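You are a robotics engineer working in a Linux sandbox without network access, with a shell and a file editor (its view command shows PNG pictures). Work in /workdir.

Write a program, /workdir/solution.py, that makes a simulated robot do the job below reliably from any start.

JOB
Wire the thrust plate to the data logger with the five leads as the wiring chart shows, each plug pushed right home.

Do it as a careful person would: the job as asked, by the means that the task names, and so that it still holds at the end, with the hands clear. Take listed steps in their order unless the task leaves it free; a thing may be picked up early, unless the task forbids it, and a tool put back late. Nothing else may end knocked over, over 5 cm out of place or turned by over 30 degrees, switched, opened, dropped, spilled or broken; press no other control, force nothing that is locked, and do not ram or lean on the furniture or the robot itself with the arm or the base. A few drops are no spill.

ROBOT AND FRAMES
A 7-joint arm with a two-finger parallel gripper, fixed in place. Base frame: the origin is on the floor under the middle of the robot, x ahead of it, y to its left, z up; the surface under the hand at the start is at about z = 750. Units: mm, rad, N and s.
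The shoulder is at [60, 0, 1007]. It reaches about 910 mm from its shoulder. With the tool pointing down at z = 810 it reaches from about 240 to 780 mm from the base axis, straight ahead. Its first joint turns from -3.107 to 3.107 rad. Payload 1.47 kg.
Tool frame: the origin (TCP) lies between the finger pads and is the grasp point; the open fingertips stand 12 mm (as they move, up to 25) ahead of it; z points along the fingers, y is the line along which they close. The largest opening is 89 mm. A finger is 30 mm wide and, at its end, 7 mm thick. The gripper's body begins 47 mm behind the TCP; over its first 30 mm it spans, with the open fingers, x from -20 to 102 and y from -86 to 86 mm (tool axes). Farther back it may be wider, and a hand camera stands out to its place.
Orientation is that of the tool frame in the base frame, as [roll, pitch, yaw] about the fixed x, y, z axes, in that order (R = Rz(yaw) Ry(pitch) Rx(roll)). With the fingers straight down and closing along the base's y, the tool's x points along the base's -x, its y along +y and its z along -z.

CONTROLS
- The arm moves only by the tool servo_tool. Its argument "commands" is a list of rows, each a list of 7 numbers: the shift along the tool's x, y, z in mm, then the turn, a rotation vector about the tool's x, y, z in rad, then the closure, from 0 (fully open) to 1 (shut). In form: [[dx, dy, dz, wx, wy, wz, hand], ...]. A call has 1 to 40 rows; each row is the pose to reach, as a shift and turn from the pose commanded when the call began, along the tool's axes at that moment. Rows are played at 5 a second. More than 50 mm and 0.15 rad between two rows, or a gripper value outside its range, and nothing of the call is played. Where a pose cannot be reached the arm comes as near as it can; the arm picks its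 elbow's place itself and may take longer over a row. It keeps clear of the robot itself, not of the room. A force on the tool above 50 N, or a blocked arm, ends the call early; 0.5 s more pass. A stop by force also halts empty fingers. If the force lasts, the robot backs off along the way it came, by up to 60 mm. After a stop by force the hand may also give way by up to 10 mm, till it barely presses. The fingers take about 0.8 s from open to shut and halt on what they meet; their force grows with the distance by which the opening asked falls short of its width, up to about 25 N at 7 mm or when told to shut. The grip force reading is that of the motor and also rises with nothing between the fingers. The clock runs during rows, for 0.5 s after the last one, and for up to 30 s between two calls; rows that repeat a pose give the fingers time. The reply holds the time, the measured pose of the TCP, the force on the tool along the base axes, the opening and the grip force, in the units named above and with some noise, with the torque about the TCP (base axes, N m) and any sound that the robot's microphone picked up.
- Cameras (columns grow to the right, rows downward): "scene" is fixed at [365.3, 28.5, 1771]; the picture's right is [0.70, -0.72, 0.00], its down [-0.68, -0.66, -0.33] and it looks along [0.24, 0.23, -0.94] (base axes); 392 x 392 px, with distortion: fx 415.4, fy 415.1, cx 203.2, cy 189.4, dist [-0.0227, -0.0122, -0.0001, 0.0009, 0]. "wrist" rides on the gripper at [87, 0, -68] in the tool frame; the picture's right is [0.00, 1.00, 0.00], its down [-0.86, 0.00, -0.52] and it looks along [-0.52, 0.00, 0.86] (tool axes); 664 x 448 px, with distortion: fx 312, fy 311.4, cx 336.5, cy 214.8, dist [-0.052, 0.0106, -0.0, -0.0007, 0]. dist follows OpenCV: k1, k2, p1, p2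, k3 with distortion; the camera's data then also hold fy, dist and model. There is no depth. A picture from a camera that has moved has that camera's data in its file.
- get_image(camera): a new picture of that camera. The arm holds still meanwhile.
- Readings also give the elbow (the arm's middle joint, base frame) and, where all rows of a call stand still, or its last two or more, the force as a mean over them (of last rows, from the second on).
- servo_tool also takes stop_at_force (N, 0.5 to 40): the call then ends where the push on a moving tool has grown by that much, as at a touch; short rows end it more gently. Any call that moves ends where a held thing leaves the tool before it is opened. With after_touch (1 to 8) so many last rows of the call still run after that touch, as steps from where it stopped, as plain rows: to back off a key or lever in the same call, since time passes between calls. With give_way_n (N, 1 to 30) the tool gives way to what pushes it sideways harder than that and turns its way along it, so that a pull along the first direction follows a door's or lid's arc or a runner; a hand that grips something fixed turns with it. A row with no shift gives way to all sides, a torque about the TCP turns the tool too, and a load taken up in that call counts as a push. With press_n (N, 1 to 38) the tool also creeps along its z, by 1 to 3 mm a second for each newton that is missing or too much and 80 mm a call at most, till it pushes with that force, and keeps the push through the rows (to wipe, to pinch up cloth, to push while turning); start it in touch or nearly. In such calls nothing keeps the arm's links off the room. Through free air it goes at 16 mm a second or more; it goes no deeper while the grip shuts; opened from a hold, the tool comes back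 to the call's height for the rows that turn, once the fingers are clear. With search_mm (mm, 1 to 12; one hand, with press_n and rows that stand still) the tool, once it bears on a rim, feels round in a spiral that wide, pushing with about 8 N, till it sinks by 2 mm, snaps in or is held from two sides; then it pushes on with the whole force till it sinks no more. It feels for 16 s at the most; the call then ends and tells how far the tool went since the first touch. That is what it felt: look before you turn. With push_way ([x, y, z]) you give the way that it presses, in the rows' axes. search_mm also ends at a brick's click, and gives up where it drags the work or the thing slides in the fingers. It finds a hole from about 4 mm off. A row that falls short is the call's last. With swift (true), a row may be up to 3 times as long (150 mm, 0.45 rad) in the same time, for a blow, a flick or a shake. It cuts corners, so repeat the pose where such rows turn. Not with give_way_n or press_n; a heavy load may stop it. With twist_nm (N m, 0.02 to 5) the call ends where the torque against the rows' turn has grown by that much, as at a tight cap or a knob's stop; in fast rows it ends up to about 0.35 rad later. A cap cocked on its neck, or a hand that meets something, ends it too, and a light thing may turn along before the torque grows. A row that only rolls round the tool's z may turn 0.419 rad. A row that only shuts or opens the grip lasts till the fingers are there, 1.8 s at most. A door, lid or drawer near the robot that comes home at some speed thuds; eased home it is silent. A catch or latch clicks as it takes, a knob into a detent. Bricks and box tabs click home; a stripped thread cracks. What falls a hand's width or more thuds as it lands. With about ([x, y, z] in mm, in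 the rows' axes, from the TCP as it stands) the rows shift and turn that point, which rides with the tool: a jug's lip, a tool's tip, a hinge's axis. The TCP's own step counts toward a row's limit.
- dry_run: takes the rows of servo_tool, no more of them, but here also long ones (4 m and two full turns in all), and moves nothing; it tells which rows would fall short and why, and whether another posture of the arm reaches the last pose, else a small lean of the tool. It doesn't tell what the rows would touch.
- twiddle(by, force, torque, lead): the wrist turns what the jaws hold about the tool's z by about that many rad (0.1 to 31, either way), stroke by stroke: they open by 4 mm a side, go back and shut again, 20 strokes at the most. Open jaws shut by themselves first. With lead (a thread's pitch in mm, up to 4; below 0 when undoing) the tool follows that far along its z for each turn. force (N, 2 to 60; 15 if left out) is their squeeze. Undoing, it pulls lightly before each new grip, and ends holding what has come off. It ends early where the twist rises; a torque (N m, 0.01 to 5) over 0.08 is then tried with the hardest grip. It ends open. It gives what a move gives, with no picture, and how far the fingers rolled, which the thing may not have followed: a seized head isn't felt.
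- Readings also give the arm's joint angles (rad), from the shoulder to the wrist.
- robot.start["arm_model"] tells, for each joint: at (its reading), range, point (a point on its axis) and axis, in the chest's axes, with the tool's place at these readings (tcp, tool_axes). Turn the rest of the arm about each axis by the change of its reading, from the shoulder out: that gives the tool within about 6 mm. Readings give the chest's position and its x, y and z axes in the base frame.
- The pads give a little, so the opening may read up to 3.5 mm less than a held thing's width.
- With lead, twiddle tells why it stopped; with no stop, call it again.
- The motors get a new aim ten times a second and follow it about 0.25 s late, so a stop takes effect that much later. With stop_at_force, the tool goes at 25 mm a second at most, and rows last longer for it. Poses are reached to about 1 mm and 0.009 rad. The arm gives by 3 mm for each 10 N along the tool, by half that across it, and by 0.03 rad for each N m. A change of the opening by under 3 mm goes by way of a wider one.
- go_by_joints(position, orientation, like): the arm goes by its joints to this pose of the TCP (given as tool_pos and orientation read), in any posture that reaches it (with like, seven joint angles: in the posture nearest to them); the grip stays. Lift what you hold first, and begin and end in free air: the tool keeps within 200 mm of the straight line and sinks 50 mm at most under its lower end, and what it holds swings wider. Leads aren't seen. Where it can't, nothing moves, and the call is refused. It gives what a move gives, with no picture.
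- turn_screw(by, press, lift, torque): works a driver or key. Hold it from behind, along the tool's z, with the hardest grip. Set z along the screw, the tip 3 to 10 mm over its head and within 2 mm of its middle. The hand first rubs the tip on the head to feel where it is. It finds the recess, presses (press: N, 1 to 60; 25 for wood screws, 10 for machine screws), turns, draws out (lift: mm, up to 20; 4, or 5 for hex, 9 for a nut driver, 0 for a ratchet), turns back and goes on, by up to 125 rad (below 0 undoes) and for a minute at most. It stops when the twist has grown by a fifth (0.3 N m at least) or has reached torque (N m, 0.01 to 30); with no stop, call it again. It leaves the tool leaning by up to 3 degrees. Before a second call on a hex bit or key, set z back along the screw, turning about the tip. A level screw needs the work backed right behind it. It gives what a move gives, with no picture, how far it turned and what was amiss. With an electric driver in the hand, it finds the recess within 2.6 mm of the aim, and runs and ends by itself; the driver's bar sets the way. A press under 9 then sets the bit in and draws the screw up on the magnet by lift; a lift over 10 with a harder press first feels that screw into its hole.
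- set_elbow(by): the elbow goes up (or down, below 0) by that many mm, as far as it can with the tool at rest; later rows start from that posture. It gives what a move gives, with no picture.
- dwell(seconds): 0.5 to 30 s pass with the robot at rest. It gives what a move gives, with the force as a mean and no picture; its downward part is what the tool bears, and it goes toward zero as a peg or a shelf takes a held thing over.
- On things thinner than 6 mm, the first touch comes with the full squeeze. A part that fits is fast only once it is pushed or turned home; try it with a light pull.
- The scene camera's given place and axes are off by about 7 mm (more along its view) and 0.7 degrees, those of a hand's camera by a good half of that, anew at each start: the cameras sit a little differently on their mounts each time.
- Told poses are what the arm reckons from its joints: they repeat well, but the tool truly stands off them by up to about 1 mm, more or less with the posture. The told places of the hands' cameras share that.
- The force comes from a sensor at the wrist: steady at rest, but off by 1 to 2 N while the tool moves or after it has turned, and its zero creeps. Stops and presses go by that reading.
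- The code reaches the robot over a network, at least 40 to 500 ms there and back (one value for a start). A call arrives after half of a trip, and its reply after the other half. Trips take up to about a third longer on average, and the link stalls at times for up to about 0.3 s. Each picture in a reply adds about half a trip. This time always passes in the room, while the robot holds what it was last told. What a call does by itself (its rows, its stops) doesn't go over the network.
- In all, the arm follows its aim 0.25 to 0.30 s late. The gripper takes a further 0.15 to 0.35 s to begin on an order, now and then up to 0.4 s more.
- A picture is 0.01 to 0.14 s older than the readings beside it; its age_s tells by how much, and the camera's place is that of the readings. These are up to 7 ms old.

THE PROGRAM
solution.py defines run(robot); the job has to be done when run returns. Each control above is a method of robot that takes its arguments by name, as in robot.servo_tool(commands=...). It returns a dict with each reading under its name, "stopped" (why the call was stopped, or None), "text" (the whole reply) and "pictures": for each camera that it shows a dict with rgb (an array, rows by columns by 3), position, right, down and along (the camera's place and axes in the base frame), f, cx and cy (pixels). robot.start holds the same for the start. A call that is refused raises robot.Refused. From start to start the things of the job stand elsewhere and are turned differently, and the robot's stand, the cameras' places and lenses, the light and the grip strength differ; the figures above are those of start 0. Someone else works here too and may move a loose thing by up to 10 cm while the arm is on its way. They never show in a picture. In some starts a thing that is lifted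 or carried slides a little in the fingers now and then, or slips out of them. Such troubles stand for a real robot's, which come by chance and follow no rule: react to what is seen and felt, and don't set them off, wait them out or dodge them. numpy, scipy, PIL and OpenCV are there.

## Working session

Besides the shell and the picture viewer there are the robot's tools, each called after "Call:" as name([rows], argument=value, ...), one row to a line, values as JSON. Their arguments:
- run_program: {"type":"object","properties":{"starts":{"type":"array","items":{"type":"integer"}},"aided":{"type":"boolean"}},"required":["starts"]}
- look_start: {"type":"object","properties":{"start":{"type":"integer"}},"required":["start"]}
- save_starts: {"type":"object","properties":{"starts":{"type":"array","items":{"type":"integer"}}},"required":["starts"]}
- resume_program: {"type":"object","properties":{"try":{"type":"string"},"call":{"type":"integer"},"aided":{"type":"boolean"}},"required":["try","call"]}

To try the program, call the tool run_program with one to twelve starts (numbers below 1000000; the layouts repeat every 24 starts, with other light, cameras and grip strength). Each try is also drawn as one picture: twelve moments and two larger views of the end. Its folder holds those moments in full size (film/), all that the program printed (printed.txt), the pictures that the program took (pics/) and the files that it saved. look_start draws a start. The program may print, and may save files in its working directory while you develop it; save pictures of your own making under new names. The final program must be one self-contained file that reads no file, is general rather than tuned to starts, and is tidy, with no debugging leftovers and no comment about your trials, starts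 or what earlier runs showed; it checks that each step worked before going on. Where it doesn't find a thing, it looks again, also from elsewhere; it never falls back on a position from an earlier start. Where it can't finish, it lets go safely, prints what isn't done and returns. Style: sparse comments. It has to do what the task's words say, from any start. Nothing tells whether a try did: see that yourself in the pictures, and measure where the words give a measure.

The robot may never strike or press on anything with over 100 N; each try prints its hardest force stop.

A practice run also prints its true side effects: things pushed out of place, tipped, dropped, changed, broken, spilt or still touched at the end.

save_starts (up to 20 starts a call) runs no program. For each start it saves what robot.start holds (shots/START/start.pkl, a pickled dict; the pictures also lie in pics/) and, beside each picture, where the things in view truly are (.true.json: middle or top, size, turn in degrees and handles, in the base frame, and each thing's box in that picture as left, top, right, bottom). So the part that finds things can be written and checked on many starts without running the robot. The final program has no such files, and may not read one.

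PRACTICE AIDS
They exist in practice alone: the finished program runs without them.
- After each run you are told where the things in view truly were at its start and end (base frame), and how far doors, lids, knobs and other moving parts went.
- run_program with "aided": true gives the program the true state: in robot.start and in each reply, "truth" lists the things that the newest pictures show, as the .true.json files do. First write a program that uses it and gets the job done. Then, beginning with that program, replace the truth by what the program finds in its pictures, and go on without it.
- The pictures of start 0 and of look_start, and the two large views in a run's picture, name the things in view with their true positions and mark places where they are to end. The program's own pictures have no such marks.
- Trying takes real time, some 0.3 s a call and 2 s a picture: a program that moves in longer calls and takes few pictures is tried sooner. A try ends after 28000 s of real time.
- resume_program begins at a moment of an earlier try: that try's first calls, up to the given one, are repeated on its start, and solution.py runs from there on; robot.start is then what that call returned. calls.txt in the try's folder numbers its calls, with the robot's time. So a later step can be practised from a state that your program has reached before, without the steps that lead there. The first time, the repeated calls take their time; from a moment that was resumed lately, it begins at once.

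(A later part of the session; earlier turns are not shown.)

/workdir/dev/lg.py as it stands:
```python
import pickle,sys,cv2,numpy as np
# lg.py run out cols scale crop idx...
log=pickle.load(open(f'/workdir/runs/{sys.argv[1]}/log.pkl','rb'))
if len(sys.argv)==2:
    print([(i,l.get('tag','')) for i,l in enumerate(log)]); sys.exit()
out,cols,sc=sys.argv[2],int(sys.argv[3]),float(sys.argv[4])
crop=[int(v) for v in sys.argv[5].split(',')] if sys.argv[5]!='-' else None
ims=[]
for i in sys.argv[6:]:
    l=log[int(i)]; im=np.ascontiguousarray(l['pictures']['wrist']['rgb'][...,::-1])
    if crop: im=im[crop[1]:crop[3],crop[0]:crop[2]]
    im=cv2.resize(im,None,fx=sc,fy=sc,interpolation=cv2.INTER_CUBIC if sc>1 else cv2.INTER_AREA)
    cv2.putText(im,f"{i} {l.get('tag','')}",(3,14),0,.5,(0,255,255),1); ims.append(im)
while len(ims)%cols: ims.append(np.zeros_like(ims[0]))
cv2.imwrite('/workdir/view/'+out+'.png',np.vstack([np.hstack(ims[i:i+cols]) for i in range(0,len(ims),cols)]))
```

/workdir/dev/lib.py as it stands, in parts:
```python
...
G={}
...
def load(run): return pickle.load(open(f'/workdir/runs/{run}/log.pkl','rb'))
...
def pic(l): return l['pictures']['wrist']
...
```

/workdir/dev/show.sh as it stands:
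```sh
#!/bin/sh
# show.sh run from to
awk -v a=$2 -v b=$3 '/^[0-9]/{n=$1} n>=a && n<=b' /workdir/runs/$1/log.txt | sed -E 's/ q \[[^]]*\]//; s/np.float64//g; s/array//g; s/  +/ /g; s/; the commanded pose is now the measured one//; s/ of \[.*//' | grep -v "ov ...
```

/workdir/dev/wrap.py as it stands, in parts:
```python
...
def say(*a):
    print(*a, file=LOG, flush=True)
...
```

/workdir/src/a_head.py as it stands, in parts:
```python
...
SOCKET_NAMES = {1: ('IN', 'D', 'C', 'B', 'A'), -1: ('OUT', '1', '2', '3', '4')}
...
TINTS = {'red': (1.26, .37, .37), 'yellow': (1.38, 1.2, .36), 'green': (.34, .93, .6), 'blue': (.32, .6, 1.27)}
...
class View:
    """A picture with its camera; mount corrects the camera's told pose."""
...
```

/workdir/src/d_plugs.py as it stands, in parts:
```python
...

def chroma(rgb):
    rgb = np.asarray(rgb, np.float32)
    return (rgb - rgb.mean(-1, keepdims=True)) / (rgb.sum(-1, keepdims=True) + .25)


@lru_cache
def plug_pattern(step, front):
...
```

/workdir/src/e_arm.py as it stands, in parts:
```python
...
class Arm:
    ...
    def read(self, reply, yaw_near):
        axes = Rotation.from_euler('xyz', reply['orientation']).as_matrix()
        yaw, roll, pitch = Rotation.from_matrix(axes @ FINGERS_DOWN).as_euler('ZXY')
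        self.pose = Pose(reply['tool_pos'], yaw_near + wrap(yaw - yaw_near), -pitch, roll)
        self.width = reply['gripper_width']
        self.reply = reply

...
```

View /workdir/view/out.png

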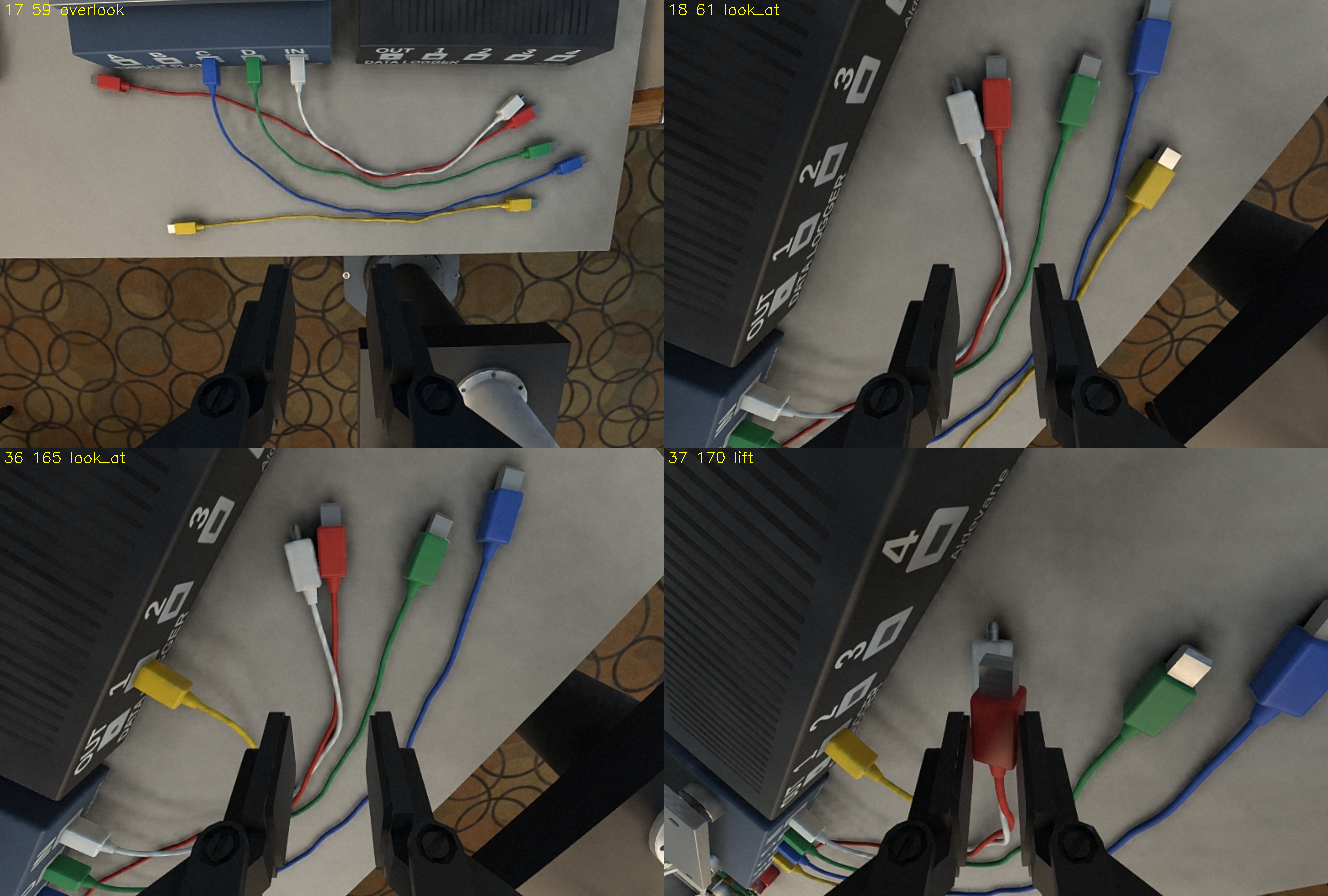

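```bash
cd /workdir && dev/show.sh 011_start23 165 180 260; python3 dev/lg.py 011_start23; python3 dev/lg.py 011_start23 out 4 2 256,130,416,330 15 16 37 38; cp view/out.png view/o1.png;  python3 dev/lg.py 011_start9 out 4 2 256,130,416,330 11 12 15 16; python3 -c "
import cv2,numpy as np
cv2.imwrite('view/out.png',np.vstack([cv2.imread('view/o1.png'),cv2.imread('view/out.png')]))"; dev/show.sh 011_start9 27 60 260
```

```text
165 connect>look_at PIC 36
 PLUG [521.2 4.6 757.5] -53.8 0.98 (([-53.8, 2.3, 21.2]), 27, ([21. , 0. , 25.5]), (7.2))
166 take>move t 540.9 [509.3 5.5 870.4] [-53.7 2.3 21.4] F [0.1 0.2 0. ] w 27.2 
167 take>move t 545.4 [510.1 4.7 783. ] [-53.7 2.3 21.4] F [0.3 0. 0.5] w 27.2 
168 take>grip t 547.1 [510.4 4.6 784.6] [-53.7 2.5 21.4] F [0.4 0. 3.8] w 17.6 
169 lift>move t 548.7 [509.5 5.5 830.5] [-53.6 2.5 21.1] F [-0.1 -0.1 -0.3] w 17.6 
170 connect>lift PIC 37
171 tow>move t 552.0 [416.4 51.6 833.9] [-106.9 2.4 -0. ] F [ 0. -0.4 -0.1] w 17.6 
172 tow>move t 558.4 [378.2 -72.4 834.1] [-106.9 2.3 -0. ] F [-0.1 0.2 -0.3] w 17.6 
173 insert>move t 562.7 [518.7 77.5 834.7] [-0.5 2.6 0.3] F [-0.1 0. -0.1] w 17.6 
174 connect>insert PIC 38
175 insert>move t 564.4 [539.3 78.5 810. ] [-0. 2.4 -0.1] F [ 0. -0.1 0. ] w 17.6 
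176 push_home>push t 582.8 [566.8 69.4 811.3] [-0.1 -1.6 -0.4] F [-1.1 0.1 0.5] w 16.8 stopped in row 2: it sank and bears again, or is held from two sides {'the tool went since the first touch': [18.2, -9.5, 2.8], 'stopped in row 2': 'it sank and bears again,
 PUSH ('red', -1) off [ 5.8 -9.2 1.2] None
177 insert>grip t 584.3 [566.8 69.4 811.2] [-0.1 -1.6 -0.3] F [-0.4 -0.1 0. ] w 27.2 
178 retreat>move t 586.0 [568. 69.4 875.1] [-0.1 -1.6 -0.3] F [0. 0. 0.] w 27.6 
180 take_stock>overlook PIC 39
 STOCK {('blue', 1): 2.7, ('yellow', 1): 4.5, ('yellow', -1): 4.4, ('white', 1): 1.9, ('green', 1): 1.9} [('red', 0.92), ('red', 0.83), ('blue', 0.86), ('green', 0.93), ('white', 0.96)]
 CHOOSE ('white', -1) [518.4 8.8 757.5] -58.0
[(0, '2 survey'), (1, '4 survey'), (2, '6 survey'), (3, '8 survey'), (4, '10 survey'), (5, '12 overlook'), (6, '14 look_at'), (7, '19 lift'), (8, '23 insert'), (9, '29 overlook'), (10, '31 look_at'), (11, '36 lift'), (12, '38 insert'), (13, '44 overlook'), (14, '46 look_at'), (15, '51 lift'), (16, '53 insert'), (17, '59 overlook'), (18, '61 look_at'), (19, '68 overlook'), (20, '70 look_at'), (21, '75 lift'), (22, '77 insert'), (23, '83 overlook'), (24, '85 look_at'), (25, '90 lift'), (26, '92 insert'), (27, '99 overlook'), (28, '107 overlook'), (29, '115 overlook'), (30, '123 overlook'), (31, '131 overlook'), (32, '139 overlook'), (33, '147 overlook'), (34, '155 overlook'), (35, '163 overlook'), (36, '165 look_at'), (37, '170 lift'), (38, '174 insert'), (39, '180 overlook'), (40, '182 look_at'), (41, '187 lift'), (42, '189 insert'), (43, '195 overlook'), (44, '203 overlook'), (45, '211 overlook'), (46, '219 overlook'), (47, '227 overlook'), (48, '235 overlook'), (49, '243 overlook'), (50, '251 overlook'), (51, '259 overlook'), (52, '261 look_at'), (53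, '266 lift'), (54, '270 insert'), (55, '280 overlook'), (56, '282 look_at'), (57, '287 lift'), (58, '291 insert'), (59, '297 overlook'), (60, '299 look_at'), (61, '304 lift'), (62, '306 insert'), (63, '312 overlook'), (64, '320 overlook'), (65, '322 look_at'), (66, '327 lift'), (67, '329 insert'), (68, '335 overlook'), (69, '337 look_at'), (70, '342 lift'), (71, '344 insert'), (72, '350 overlook'), (73, '358 overlook'), (74, '366 overlook'), (75, '374 overlook'), (76, '382 overlook'), (77, '390 overlook'), (78, '398 overlook'), (79, '406 overlook'), (80, '414 overlook')]
27 take_stock>overlook PIC 9
 STOCK {('white', 1): 0.4} [('red', 0.91), ('red', 0.9), ('yellow', 0.91), ('yellow', 0.88), ('blue', 0.93), ('blue', 0.9), ('green', 0.96), ('green', 0.94), ('white', 0.95)]
 CHOOSE ('red', -1) [556.8 -67.2 757.5] -88.0
29 connect>look_at PIC 10
 PLUG [555.7 -65.2 757.5] -89.2 0.99 (([-89.2, 2.3, 17.8]), 23, ([21. , -0. , 24.1]), (4.6))
30 take>move t 71.4 [548. -57.3 870.3] [-89.3 2.3 17.7] F [ 0.9 0.1 -0.3] w 22.8 
31 take>move t 75.9 [547.6 -57.8 782. ] [-89.2 2.3 17.6] F [-0.1 -0.1 0.2] w 22.8 
32 take>grip t 77.3 [547.8 -57.8 782.4] [-89.2 2.3 17.7] F [ 0.1 -0.2 1. ] w 18.4 
33 lift>move t 78.8 [521.5 -57.7 830.9] [-89.2 2.3 17.6] F [-0.1 -0.1 0. ] w 18.4 
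34 connect>lift PIC 11
35 insert>move t 83.0 [516.2 80.4 831. ] [ 0.3 2.3 -0.1] F [ 0. -0.4 -0.1] w 18.4 
36 connect>insert PIC 12
37 insert>move t 84.5 [538.1 79.3 808.3] [-0.3 2.6 -0. ] F [-0.2 -0.2 -0.1] w 18.4 
38 push_home>push t 99.8 [563.4 77.9 812.3] [-0.9 -6.8 4.9] F [-1.4 0. 0.1] w 17.6 stopped in row 2: it sank and bears again, or is held from two sides {'the tool went since the first touch': [16.4, -1.1, 4.4], 'heard': 'snap', 'stopped in row 2': 'it sank and
 PUSH ('red', -1) off [ 3.8 -2. 4.3] snap
39 insert>grip t 101.4 [563.5 77.9 812.3] [-0.9 -6.8 4.9] F [-0.4 -0.1 0.4] w 27.2 
40 retreat>move t 103.0 [567.5 76. 875.5] [-0.9 -6.8 4.9] F [-0.3 0. 0.4] w 27.2 
42 take_stock>overlook PIC 13
 STOCK {('white', 1): 1.6, ('red', -1): 3.5} [('red', 0.88), ('yellow', 0.91), ('yellow', 0.87), ('blue', 0.93), ('blue', 0.9), ('green', 0.97), ('green', 0.93), ('white', 0.95)]
 CHOOSE ('red', 1) [553.2 522.7 757.5] 96.0
44 connect>look_at PIC 14
 PLUG [554. 522.1 757.5] 97.6 0.98 (([ 97.6, 2.3, -17.8]), 23, ([21. , 0. , 24.1]), (5.5))
45 take>move t 117.0 [547.2 513.1 869.6] [ 97.8 2.4 -17.7] F [-1. -0.2 -0.8] w 23.2 
46 take>move t 121.4 [547.7 514.2 782.4] [ 97.2 2.5 -17.6] F [0. 0.1 0.1] w 23.2 
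47 take>grip t 122.9 [547.7 514.1 782.5] [ 97.2 2.5 -17.7] F [0.2 0. 0.6] w 18.4 
48 lift>move t 124.5 [521.5 514.3 830.1] [ 97.4 2.4 -17.6] F [ 0.2 -0.1 -0.2] w 18.4 
49 connect>lift PIC 15
50 insert>move t 128.6 [516.8 503.2 832.1] [ 0.2 2.5 -0.1] F [0.5 0.1 0.4] w 18.4 
51 connect>insert PIC 16
52 insert>move t 130.1 [538.7 504. 808.2] [-0.2 2.4 -0.1] F [0.5 0.1 0.2] w 18.4 
53 push_home>push t 147.9 [553.1 503.2 811.6] [-0. -3.2 0.3] F [-10.5 -1.4 10.7] w 17.6 {'the tool went since the first touch': [4.9, -1.9, 5.1]}
 PUSH ('red', 1) off [-6.7 -0.7 3.6] None
54 insert>move t 149.3 [542.7 499.7 796.8] [-0.4 2.2 -0.2] F [0.7 0.1 1. ] w 17.2 
55 insert>move t 150.7 [516.8 503.9 832. ] [ 0.2 2.3 -0.1] F [0.6 0.2 0.5] w 17.2 
56 put_down>move t 154.7 [517.1 514.7 832.4] [97.3 2.4 0.1] F [-0.2 0.6 0.8] w 17.2 
57 put_down>move t 157.5 [518.5 515.2 785.6] [97.7 2.5 -0. ] F [0.3 0.4 0.9] w 17.2 stopped in row 11: the force on the tool changed by as much as was asked; the commanded pose now lies on the row's line, as far along as the tool got {'stopped in row 11': "the
58 put_down>grip t 158.9 [518.4 515.2 785.4] [97.7 2.5 -0. ] F [ 0.1 -0.1 -0.2] w 27.2 
59 rise>move t 160.5 [518.8 514.9 874.7] [97.7 2.5 -0. ] F [ 0. 0. -0.5] w 27.2 
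```

View /workdir/view/out.png

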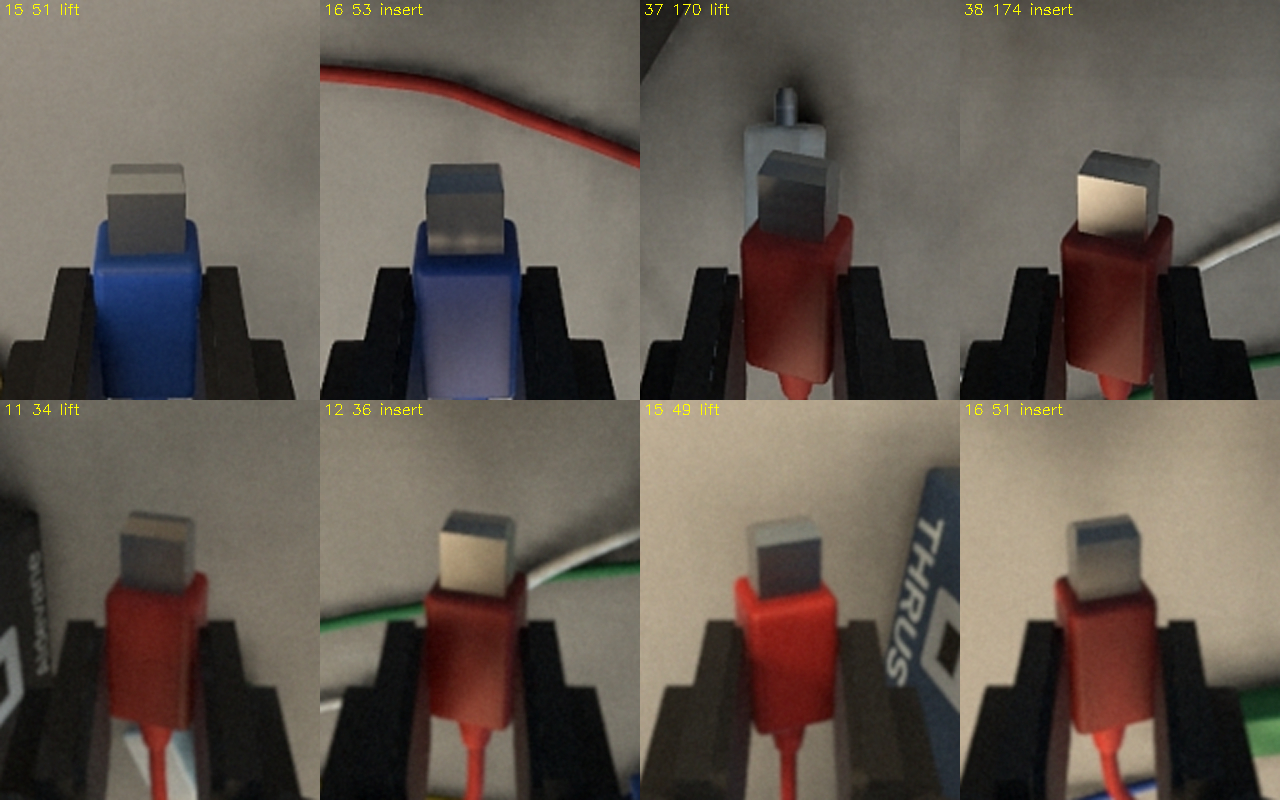

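```bash
cd /workdir && python3 dev/lg.py 011_start23 o1 1 1.5 100,20,560,300 1; python3 dev/lg.py 011_start9 o2 1 1.5 100,20,560,300 1; python3 dev/lg.py 011_start10 o3 1 1.5 100,20,560,300 1; python3 dev/lg.py 011_start16 o4 1 1.5 100,20,560,300 1; python3 -c "
import cv2,numpy as np
I=[cv2.imread('view/o%d.png'%k) for k in (1,2,3,4)]
cv2.imwrite('view/out.png',np.vstack([np.hstack(I[:2]),np.hstack(I[2:])]))"; python3 -c "
import pickle
l=pickle.load(open('runs/011_start23/log.pkl','rb'))[1]
for t in l['truth']: print(t)
"|cut -c1-400; fc-list | head -3; python3 -c "
import PIL; print(PIL.__version__)
from PIL import features; print(features.check('freetype2'))"
```

```text
{'name': 'white lead', 'centre': [521.0, 181.0, 755.0], 'corners': [[551.0, 22.0, 759.0], [551.0, 22.0, 759.0], [527.0, 350.0, 757.0], [527.0, 350.0, 757.0]], 'top_z': 759.0}
{'name': 'white plug', 'centre': [528.0, 372.0, 757.0], 'size': [17.0, 15.0, 50.0], 'yaw': 176.0, 'tilt': 90, 'foot_top_z': [750.0, 765.0]}
{'name': 'white plug', 'centre': [564.0, 3.0, 758.0], 'size': [17.0, 15.0, 50.0], 'yaw': 34.0, 'tilt': 87, 'foot_top_z': [750.0, 767.0]}
{'name': 'red lead', 'centre': [533.0, 208.0, 753.0], 'corners': [[528.0, -58.0, 757.0], [552.0, 474.0, 757.0], [552.0, 474.0, 757.0], [528.0, -58.0, 757.0]], 'top_z': 757.0}
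{'name': 'red plug', 'centre': [553.0, 499.0, 757.0], 'size': [17.0, 15.0, 53.0], 'yaw': 177.0, 'tilt': 90, 'foot_top_z': [750.0, 765.0]}
{'name': 'red plug', 'centre': [528.0, -83.0, 757.0], 'size': [17.0, 15.0, 53.0], 'yaw': 1.0, 'tilt': 90, 'foot_top_z': [750.0, 765.0]}
{'name': 'green lead', 'centre': [455.0, 290.0, 753.0], 'corners': [[455.0, 80.0, 757.0], [455.0, 80.0, 757.0], [456.0, 500.0, 757.0], [456.0, 500.0, 757.0]], 'top_z': 757.0}
{'name': 'green plug', 'centre': [456.0, 524.0, 757.0], 'size': [17.0, 15.0, 53.0], 'yaw': 180.0, 'tilt': 90, 'foot_top_z': [750.0, 765.0]}
{'name': 'green plug', 'centre': [455.0, 55.0, 757.0], 'size': [17.0, 15.0, 53.0], 'yaw': 0.0, 'tilt': 90, 'foot_top_z': [750.0, 765.0]}
{'name': 'blue lead', 'centre': [431.0, 259.0, 753.0], 'corners': [[440.0, -11.0, 757.0], [440.0, -11.0, 757.0], [422.0, 529.0, 757.0], [422.0, 529.0, 757.0]], 'top_z': 757.0}
{'name': 'blue plug', 'centre': [421.0, 553.0, 757.0], 'size': [17.0, 15.0, 53.0], 'yaw': -178.0, 'tilt': 90, 'foot_top_z': [750.0, 765.0]}
{'name': 'blue plug', 'centre': [441.0, -35.0, 757.0], 'size': [17.0, 15.0, 53.0], 'yaw': 2.0, 'tilt': 90, 'foot_top_z': [750.0, 765.0]}
{'name': 'yellow lead', 'centre': [383.0, 229.0, 753.0], 'corners': [[395.0, 19.0, 757.0], [395.0, 19.0, 757.0], [371.0, 438.0, 757.0], [371.0, 438.0, 757.0]], 'top_z': 757.0}
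{'name': 'yellow plug', 'centre': [369.0, 463.0, 757.0], 'size': [17.0, 15.0, 53.0], 'yaw': -177.0, 'tilt': 90, 'foot_top_z': [750.0, 765.0]}
{'name': 'yellow plug', 'centre': [396.0, -5.0, 757.0], 'size': [17.0, 15.0, 53.0], 'yaw': 3.0, 'tilt': 90, 'foot_top_z': [750.0, 765.0]}
12.3.0
Truebash: fc-list: command not found
```

View /workdir/view/out.png

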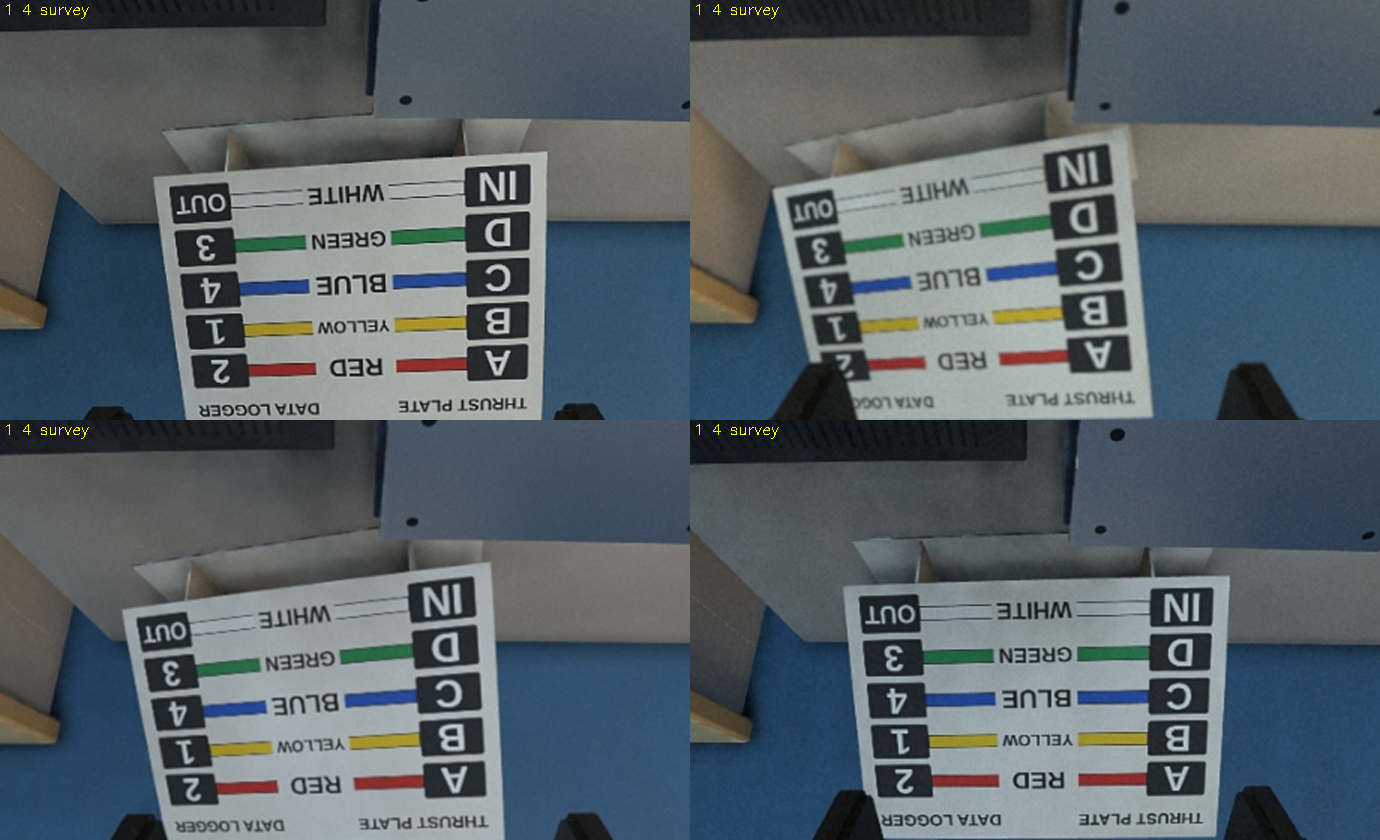

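```bash
cd /workdir && cat > src/c_chart.py <<'EOF'


# Wiring chart

def chroma(rgb):
    rgb = np.asarray(rgb, np.float32)
    return (rgb - rgb.mean(-1, keepdims=True)) / (rgb.sum(-1, keepdims=True) + .25)


def lettering(ink):
    """The shape of some lettering, apart from its size, as a unit vector."""
    rows, cols = np.nonzero(ink > .5)
    if not len(rows):
        return np.zeros(24 * 24)
    shape = cv2.resize(ink[rows.min():rows.max() + 1, cols.min():cols.max() + 1], (24, 24), interpolation=cv2.INTER_AREA)
    shape = cv2.GaussianBlur(shape, (0, 0), 1.3).ravel()
    return (shape - shape.mean()) / (np.linalg.norm(shape - shape.mean()) + 1e-6)


def printed(text):
    ink = cv2.putText(np.zeros((100, 260), np.uint8), text, (15, 80), cv2.FONT_HERSHEY_SIMPLEX, 2.6, 1, 11)
    if text == '1':
        rows, cols = np.nonzero(ink)
        cv2.line(ink, (cols.min() + 5, rows.max() - 5), (2 * cols.max() - cols.min() - 15, rows.max() - 5), 1, 11)
    return lettering(ink.astype(np.float32))


def find_tiles(value):
    """The middles of dark, lettered tiles on a light ground."""
    dark = value < .5 * cv2.morphologyEx(value, cv2.MORPH_CLOSE, np.ones((35, 35), np.uint8))
    solid = ndimage.binary_opening(ndimage.binary_fill_holes(ndimage.binary_opening(dark, np.ones((2, 2)))), np.ones((9, 9)))
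    labels, count = ndimage.label(solid)
    middles = []
    for tile in (labels == k for k in range(1, count + 1)):
        middle, size, _ = cv2.minAreaRect(np.argwhere(tile)[:, ::-1].astype(np.float32))
        if 250 < tile.sum() < 2500 and tile.sum() > .85 * np.prod(size) and max(size) < 2.6 * min(size) \
                and .06 < 1 - dark[tile].mean() < .6:
            middles.append(middle)
    return np.array(middles)


def read_chart(view):
    """For each lead's colour its socket's number in either unit, or None; the view is upside down."""
    rgb = view.rgb[::-1, ::-1].astype(np.float32)
    tiles = find_tiles(cv2.GaussianBlur(rgb.max(2), (0, 0), .6))
    if len(tiles) != 10:
        return None
    tiles = np.concatenate([column[np.argsort(column[:, 1])] for column in np.split(tiles[np.argsort(tiles[:, 0])], 2)])
    places = np.array([(60. + 600 * column, 50. + 90 * row) for column in (0, 1) for row in range(5)])
    warp = cv2.findHomography(tiles, places)[0]
    if warp is None or np.abs(cv2.perspectiveTransform(tiles[None], warp)[0] - places).max() > 12:
        return None
    chart = cv2.warpPerspective(rgb, warp, (720, 460), flags=cv2.INTER_CUBIC)
    colours = [*TINTS, 'white']
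    ideals = chroma([*TINTS.values(), (1, 1, 1)])
    wiring = {colour: {} for colour in colours}
    for x, bar in ((60, 160), (660, 560)):
        inks, tints = [], []
        for y in range(50, 450, 90):
            tile = chart[y - 30:y + 31, x - 54:x + 55].mean(2)
            low, high = np.percentile(tile, [10, 97])
            inks.append(lettering(np.clip((tile - low) / (high - low + 1), 0, 1).astype(np.float32)))
            paper = chart[[y - 28, y + 28], bar - 20:bar + 21].mean((0, 1))
            tints.append(chroma(chart[y - 5:y + 6, bar - 20:bar + 21].mean((0, 1)) / paper))
        likeness = {side: np.array(inks) @ np.array([printed(name) for name in names]).T
                    for side, names in SOCKET_NAMES.items()}
        side = max(likeness, key=lambda s: likeness[s].max(1).sum())
        numbers = likeness[side].argmax(1)
        leads = np.linalg.norm(np.array(tints)[:, None] - ideals, axis=2).argmin(1)
        say('  CHART', side, np.sort(likeness[side], 1)[:, -2:].ravel().round(2).tolist(), np.sort(np.linalg.norm(np.array(tints)[:, None] - ideals, axis=2), 1)[:, :2].ravel().round(2).tolist())
        if len(set(numbers)) < 5 or len(set(leads)) < 5:
            return None
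        for lead, number in zip(leads, numbers):
            wiring[colours[lead]][side] = int(number)
    return wiring if all(len(ends) == 2 for ends in wiring.values()) else None
EOF
python3 - <<'EOF'
import re
s=open('/workdir/src/d_plugs.py').read()
s=s.replace('''def chroma(rgb):
    rgb = np.asarray(rgb, np.float32)
    return (rgb - rgb.mean(-1, keepdims=True)) / (rgb.sum(-1, keepdims=True) + .25)


''','')
open('/workdir/src/d_plugs.py','w').write(s)
s=open('/workdir/dev/lib.py').read()
s=s.replace("G={}","G={'say':lambda *a:None}")
open('/workdir/dev/lib.py','w').write(s)
EOF
cat > dev/t11.py <<'EOF'
from lib import *
W={'red': {1: 4, -1: 2}, 'yellow': {1: 3, -1: 1}, 'blue': {1: 2, -1: 4}, 'green': {1: 1, -1: 3}, 'white': {1: 0, -1: 0}}
import time
verbose=len(sys.argv)>1 and sys.argv[1]=='-v'
if verbose: G['say']=lambda *a: print(a[1],np.array(a[2])*100,np.array(a[3])*100)
for d in sorted(sum([glob.glob(f'/workdir/runs/{a}*') for a in sys.argv[1+verbose:]],[])):
    r=d.split('/')[-1]; l=load(r)[1]; t=time.time()
    v=View(pic(l)); w=read_chart(v)
    print(r, 'OK' if w==W else w, len(find_tiles(cv2.GaussianBlur(v.rgb.max(2).astype(np.float32),(0,0),.6))), round(time.time()-t,2))
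EOF
cd dev; python3 t11.py -v 010 011
```

```text
010_start12 None 9 0.29
1 [-3. 93. 67. 94. 54. 96. 75. 98. 12. 92.] [ 2. 24.  2. 25.  2. 26.  2. 18.  1. 20.]
-1 [34. 93. 49. 92. 24. 71. 57. 69.  4. 97.] [ 1. 24.  2. 25.  2. 26.  2. 18.  1. 19.]
010_start13 OK 10 0.32
010_start14 None 11 0.15
1 [-2. 93. 66. 95. 55. 96. 75. 98. 12. 95.] [ 2. 23.  2. 25.  3. 26.  2. 18.  1. 19.]
-1 [39. 89. 47. 93. 19. 78. 60. 63. 11. 96.] [ 2. 23.  2. 25.  2. 26.  2. 18.  1. 20.]
010_start15 OK 10 0.18
1 [-4. 93. 67. 92. 53. 96. 74. 98. 12. 94.] [ 2. 24.  1. 25.  2. 26.  1. 19.  1. 20.]
-1 [32. 90. 50. 93. 18. 80. 51. 69.  6. 97.] [ 2. 24.  1. 25.  1. 27.  1. 19.  1. 19.]
010_start16 OK 10 0.18
010_start17 None 9 0.15
1 [-3. 93. 65. 95. 53. 94. 75. 99. 11. 95.] [ 1. 24.  2. 25.  2. 26.  1. 19.  1. 20.]
-1 [34. 88. 50. 93. 20. 76. 50. 73. -1. 98.] [ 1. 24.  2. 25.  1. 27.  1. 19.  1. 19.]
010_start18 OK 10 0.19
010_start19 None 8 0.16
1 [-1. 93. 66. 93. 53. 95. 77. 98. 11. 95.] [ 2. 23.  2. 25.  2. 26.  1. 19.  1. 20.]
-1 [32. 87. 50. 93. 20. 79. 54. 72.  5. 97.] [ 2. 24.  1. 25.  2. 26.  1. 19.  1. 19.]
010_start20 OK 10 0.17
1 [-3. 94. 67. 94. 56. 94. 75. 99. 12. 95.] [ 2. 23.  1. 25.  3. 26.  2. 18.  1. 20.]
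-1 [49. 49. 46. 92. 20. 80. 51. 73.  5. 98.] [ 3. 23.  1. 25.  3. 26.  2. 18.  1. 20.]
010_start21 None 10 0.17
010_start22 None 9 0.22
1 [-2. 91. 67. 95. 52. 95. 74. 99. 10. 94.] [ 1. 24.  1. 25.  2. 27.  1. 19.  1. 19.]
-1 [33. 92. 50. 93. 19. 75. 49. 70.  2. 97.] [ 1. 24.  2. 25.  2. 27.  1. 19.  1. 20.]
010_start23 OK 10 0.23
1 [ 1. 92. 68. 95. 55. 95. 74. 99. 14. 93.] [ 2. 24.  1. 25.  2. 26.  1. 19.  1. 20.]
-1 [45. 94. 49. 93. 22. 81. 58. 72. -1. 97.] [ 1. 24.  1. 25.  2. 27.  1. 19.  1. 19.]
011_start10 OK 10 0.16
1 [-2. 92. 69. 95. 56. 97. 76. 98. 11. 93.] [ 2. 24.  1. 25.  2. 27.  1. 19.  1. 19.]
-1 [36. 92. 50. 91. 21. 76. 55. 69.  3. 97.] [ 2. 24.  1. 25.  2. 27.  1. 19.  1. 20.]
011_start16 OK 10 0.18
1 [-3. 94. 64. 92. 55. 93. 75. 98. 13. 93.] [ 1. 24.  2. 25.  2. 27.  1. 19.  1. 19.]
-1 [38. 94. 48. 92. 21. 73. 55. 71.  9. 97.] [ 1. 24.  2. 25.  2. 27.  1. 19.  1. 20.]
011_start23 OK 10 0.17
011_start9 None 4 0.16
```

```bash
cd /workdir/dev && cat > t12.py <<'EOF'
from lib import *
ims=[]
for r in ['010_start12','010_start14','010_start17','010_start19','010_start22','011_start9']:
    rgb=np.ascontiguousarray(pic(load(r)[1])['rgb'][::-1,::-1]); T=find_tiles(cv2.GaussianBlur(rgb.max(2).astype(np.float32),(0,0),.6))
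    for t in T: cv2.circle(rgb,(int(t[0]),int(t[1])),4,(255,0,255),-1)
    ims.append(rgb[100:380,110:550,::-1])
top=np.vstack([np.hstack(ims[:3]),np.hstack(ims[3:])])
rec=[]
L=G['lettering']
def spy(ink):
    v=L(ink); rec.append(np.hstack([cv2.resize(ink,(82,48)),cv2.resize(v.reshape(24,24)*8+.5,(48,48))])); return v
G['lettering']=spy
for r in ['010_start15','010_start21']: read_chart(View(pic(load(r)[1])))
rec=np.vstack([np.hstack(rec[k:k+10]) for k in range(0,len(rec)-9,10)])
rec=cv2.cvtColor((np.clip(rec,0,1)*255).astype(np.uint8),cv2.COLOR_GRAY2BGR)
cv2.imwrite('/workdir/view/out.png',np.vstack([top,np.pad(rec,((0,0),(0,20),(0,0)))]))
EOF
python3 t12.py
```

```text
(no output)
```

View /workdir/view/out.png

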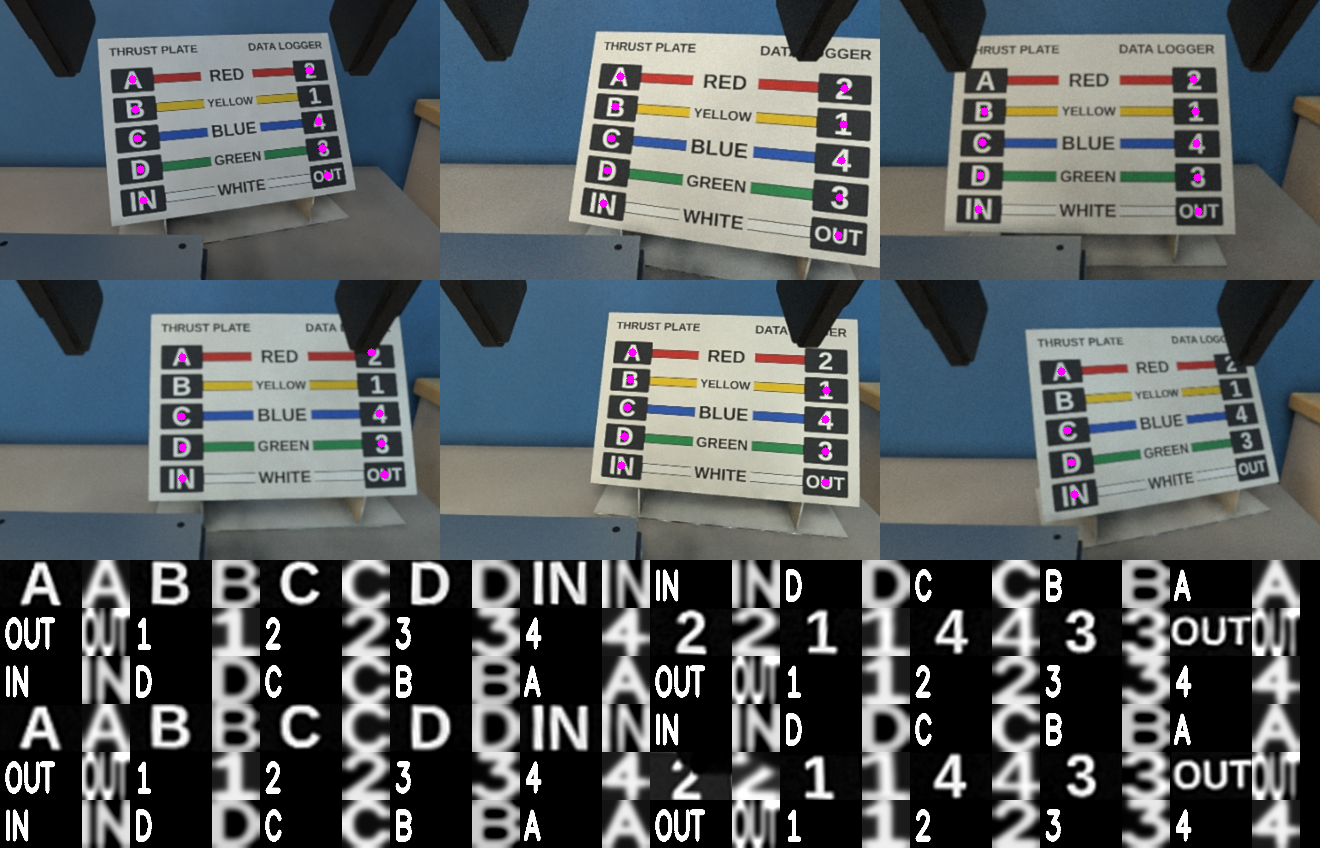

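```bash
cd /workdir && python3 - <<'EOF'
s=open('/workdir/src/c_chart.py').read()
a=s.index('def printed'); b=s.index('def read_chart')
s=s[:a]+'''def likeness(shape, text):
    inks = [cv2.putText(np.zeros((100, 260), np.uint8), text, (15, 80), font, 2.6, 1, weight)
            for font, weight in ((cv2.FONT_HERSHEY_SIMPLEX, 11), (cv2.FONT_HERSHEY_COMPLEX, 8))]
    return max(shape @ lettering(ink.astype(np.float32)) for ink in inks)


def find_tiles(rgb):
    """The middles of dark, lettered tiles on a light ground."""
    paper = cv2.morphologyEx(cv2.GaussianBlur(rgb.min(2), (0, 0), 1), cv2.MORPH_CLOSE, np.ones((35, 35), np.uint8))
    dark = 2 * rgb.max(2) - rgb.min(2) < .72 * paper
    labels, count = ndimage.label(ndimage.binary_opening(ndimage.binary_fill_holes(dark), np.ones((5, 5))))
    middles = []
    for tile in (labels == k for k in range(1, count + 1)):
        middle, size, _ = cv2.minAreaRect(np.argwhere(tile)[:, ::-1].astype(np.float32))
        if (250 < tile.sum() < 2500 and tile.sum() > .7 * np.prod(size) and max(size) < 2.6 * min(size)
                and np.percentile(rgb.min(2)[ndimage.binary_erosion(tile, iterations=3)], 97) > .55 * paper[tile].mean()):
            middles.append(middle)
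    return np.array(middles)


'''+s[b:]
s=s.replace("find_tiles(cv2.GaussianBlur(rgb.max(2), (0, 0), .6))","find_tiles(rgb)")
a=s.index('        likeness = {'); b=s.index('        for lead, number in zip')
s=s[:a]+'''        fits = {side: np.array([[likeness(ink, name) for name in names] for ink in inks])
                for side, names in SOCKET_NAMES.items()}
        side = max(fits, key=lambda side: fits[side].max(1).sum())
        numbers = fits[side].argmax(1)
        leads = np.linalg.norm(np.array(tints)[:, None] - ideals, axis=2).argmin(1)
        say('  CHART', side, np.sort(fits[side], 1)[:, -2:].ravel().round(2).tolist(), np.sort(np.linalg.norm(np.array(tints)[:, None] - ideals, axis=2), 1)[:, :2].ravel().round(2).tolist())
        if len(set(numbers)) < 5 or len(set(leads)) < 5 or fits[side].max(1).min() < .55:
            return None
'''+s[b:]
open('/workdir/src/c_chart.py','w').write(s)
EOF
sed -i 's/find_tiles(cv2.GaussianBlur(v.rgb.max(2).astype(np.float32),(0,0),.6))/find_tiles(v.rgb.astype(np.float32))/' dev/t11.py; sed -i 's/find_tiles(cv2.GaussianBlur(rgb.max(2).astype(np.float32),(0,0),.6))/find_tiles(rgb.astype(np.float32))/' dev/t12.py; cd dev;  python3 t11.py -v 010 011 | cut -c1-50
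```

```text
1 [ 2. 94. 68. 95. 54. 95. 73. 99. 14. 94.] [ 2. 2
-1 [43. 91. 49. 94. 32. 79. 58. 82. 11. 96.] [ 1. 
010_start12 OK 10 0.69
010_start13 None 11 0.67
1 [ 1. 94. 67. 94. 49. 96. 74. 99. 15. 94.] [ 2. 2
-1 [43. 92. 48. 95. 33. 78. 59. 84. 10. 99.] [ 2. 
010_start14 OK 10 0.61
1 [ 0. 93. 66. 94. 57. 97. 76. 99. 12. 93.] [ 2. 2
-1 [44. 93. 49. 92. 33. 78. 61. 85. 16. 96.] [ 2. 
010_start15 OK 10 0.72
010_start16 None 11 0.6
010_start17 None 10 0.59
010_start18 None 11 0.71
010_start19 None 11 0.63
010_start20 None 12 0.7
010_start21 None 11 0.62
010_start22 None 9 0.52
010_start23 None 11 0.68
011_start10 None 11 0.59
011_start16 None 13 0.75
1 [ 2. 93. 66. 94. 59. 92. 75. 97. 13. 93.] [ 1. 2
-1 [45. 92. 48. 93. 33. 77. 58. 84. 13. 97.] [ 1. 
011_start23 OK 10 0.73
011_start9 None 11 0.7
```

```bash
cd /workdir && python3 - <<'EOF'
s=open('/workdir/src/c_chart.py').read()
s=s.replace('''    return np.array(middles)


def read''','''    return np.array(middles)


def tile_columns(tiles):
    """The upright rows of five evenly spaced tiles, from left to right."""
    columns = []
    for top, bottom in product(tiles, repeat=2):
        if bottom[1] - top[1] > max(50, 2 * abs(bottom[0] - top[0])):
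            misses = np.linalg.norm(np.linspace(top, bottom, 5)[:, None] - tiles, axis=2)
            if misses.min(1).max() < .06 * np.linalg.norm(bottom - top):
                columns.append(tiles[misses.argmin(1)])
    return sorted(columns, key=lambda column: column[2, 0])


def read''')
s=s.replace('''    tiles = find_tiles(rgb)
    if len(tiles) != 10:
        return None
    tiles = np.concatenate([column[np.argsort(column[:, 1])] for column in np.split(tiles[np.argsort(tiles[:, 0])], 2)])
''','''    columns = tile_columns(find_tiles(rgb))
    if len(columns) != 2:
        return None
    tiles = np.concatenate(columns)
''')
s=s.replace('''    labels, count = ndimage.label(ndimage.binary_opening(ndimage.binary_fill_holes(dark), np.ones((5, 5))))
    middles = []
    for tile in (labels == k for k in range(1, count + 1)):
        middle, size, _ = cv2.minAreaRect(np.argwhere(tile)[:, ::-1].astype(np.float32))
        if (250 < tile.sum() < 2500 and tile.sum() > .7 * np.prod(size) and max(size) < 2.6 * min(size)
                and np.percentile(rgb.min(2)[ndimage.binary_erosion(tile, iterations=3)], 97) > .55 * paper[tile].mean()):
            middles.append(middle)
''','''    solid = ndimage.binary_opening(ndimage.binary_fill_holes(dark), np.ones((3, 3))).astype(np.uint8)
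    middles = []
    for outline in cv2.findContours(solid, cv2.RETR_EXTERNAL, cv2.CHAIN_APPROX_SIMPLE)[0]:
        middle, size, _ = cv2.minAreaRect(outline)
        area = cv2.contourArea(cv2.convexHull(outline))
        if 220 < area < 2500 and area > .8 * np.prod(size) and max(size) < 2.6 * min(size):
            middles.append(middle)
''').replace("dark, lettered tiles","dark tiles")
open('/workdir/src/c_chart.py','w').write(s)
EOF
cd dev;  python3 t11.py 010 011 | cut -c1-50; sed -i "s/'010_start12','010_start14','010_start17','010_start19','010_start22','011_start9'/'010_start13','010_start21','010_start17','010_start19','010_start22','011_start9'/" t12.py; sed -i '/^rec=\[\]/,$d' t12.py; echo "cv2.imwrite('/workdir/view/out.png',top)" >> t12.py; python3 t12.py
```

```text
010_start12 OK 10 0.18
010_start13 OK 11 0.18
010_start14 OK 10 0.18
010_start15 None 9 0.13
010_start16 OK 10 0.17
010_start17 None 9 0.13
010_start18 OK 12 0.17
010_start19 None 9 0.13
010_start20 OK 11 0.17
010_start21 None 9 0.13
010_start22 None 9 0.13
010_start23 OK 11 0.17
011_start10 OK 11 0.17
011_start16 OK 10 0.17
011_start23 OK 11 0.17
011_start9 None 10 0.13
```

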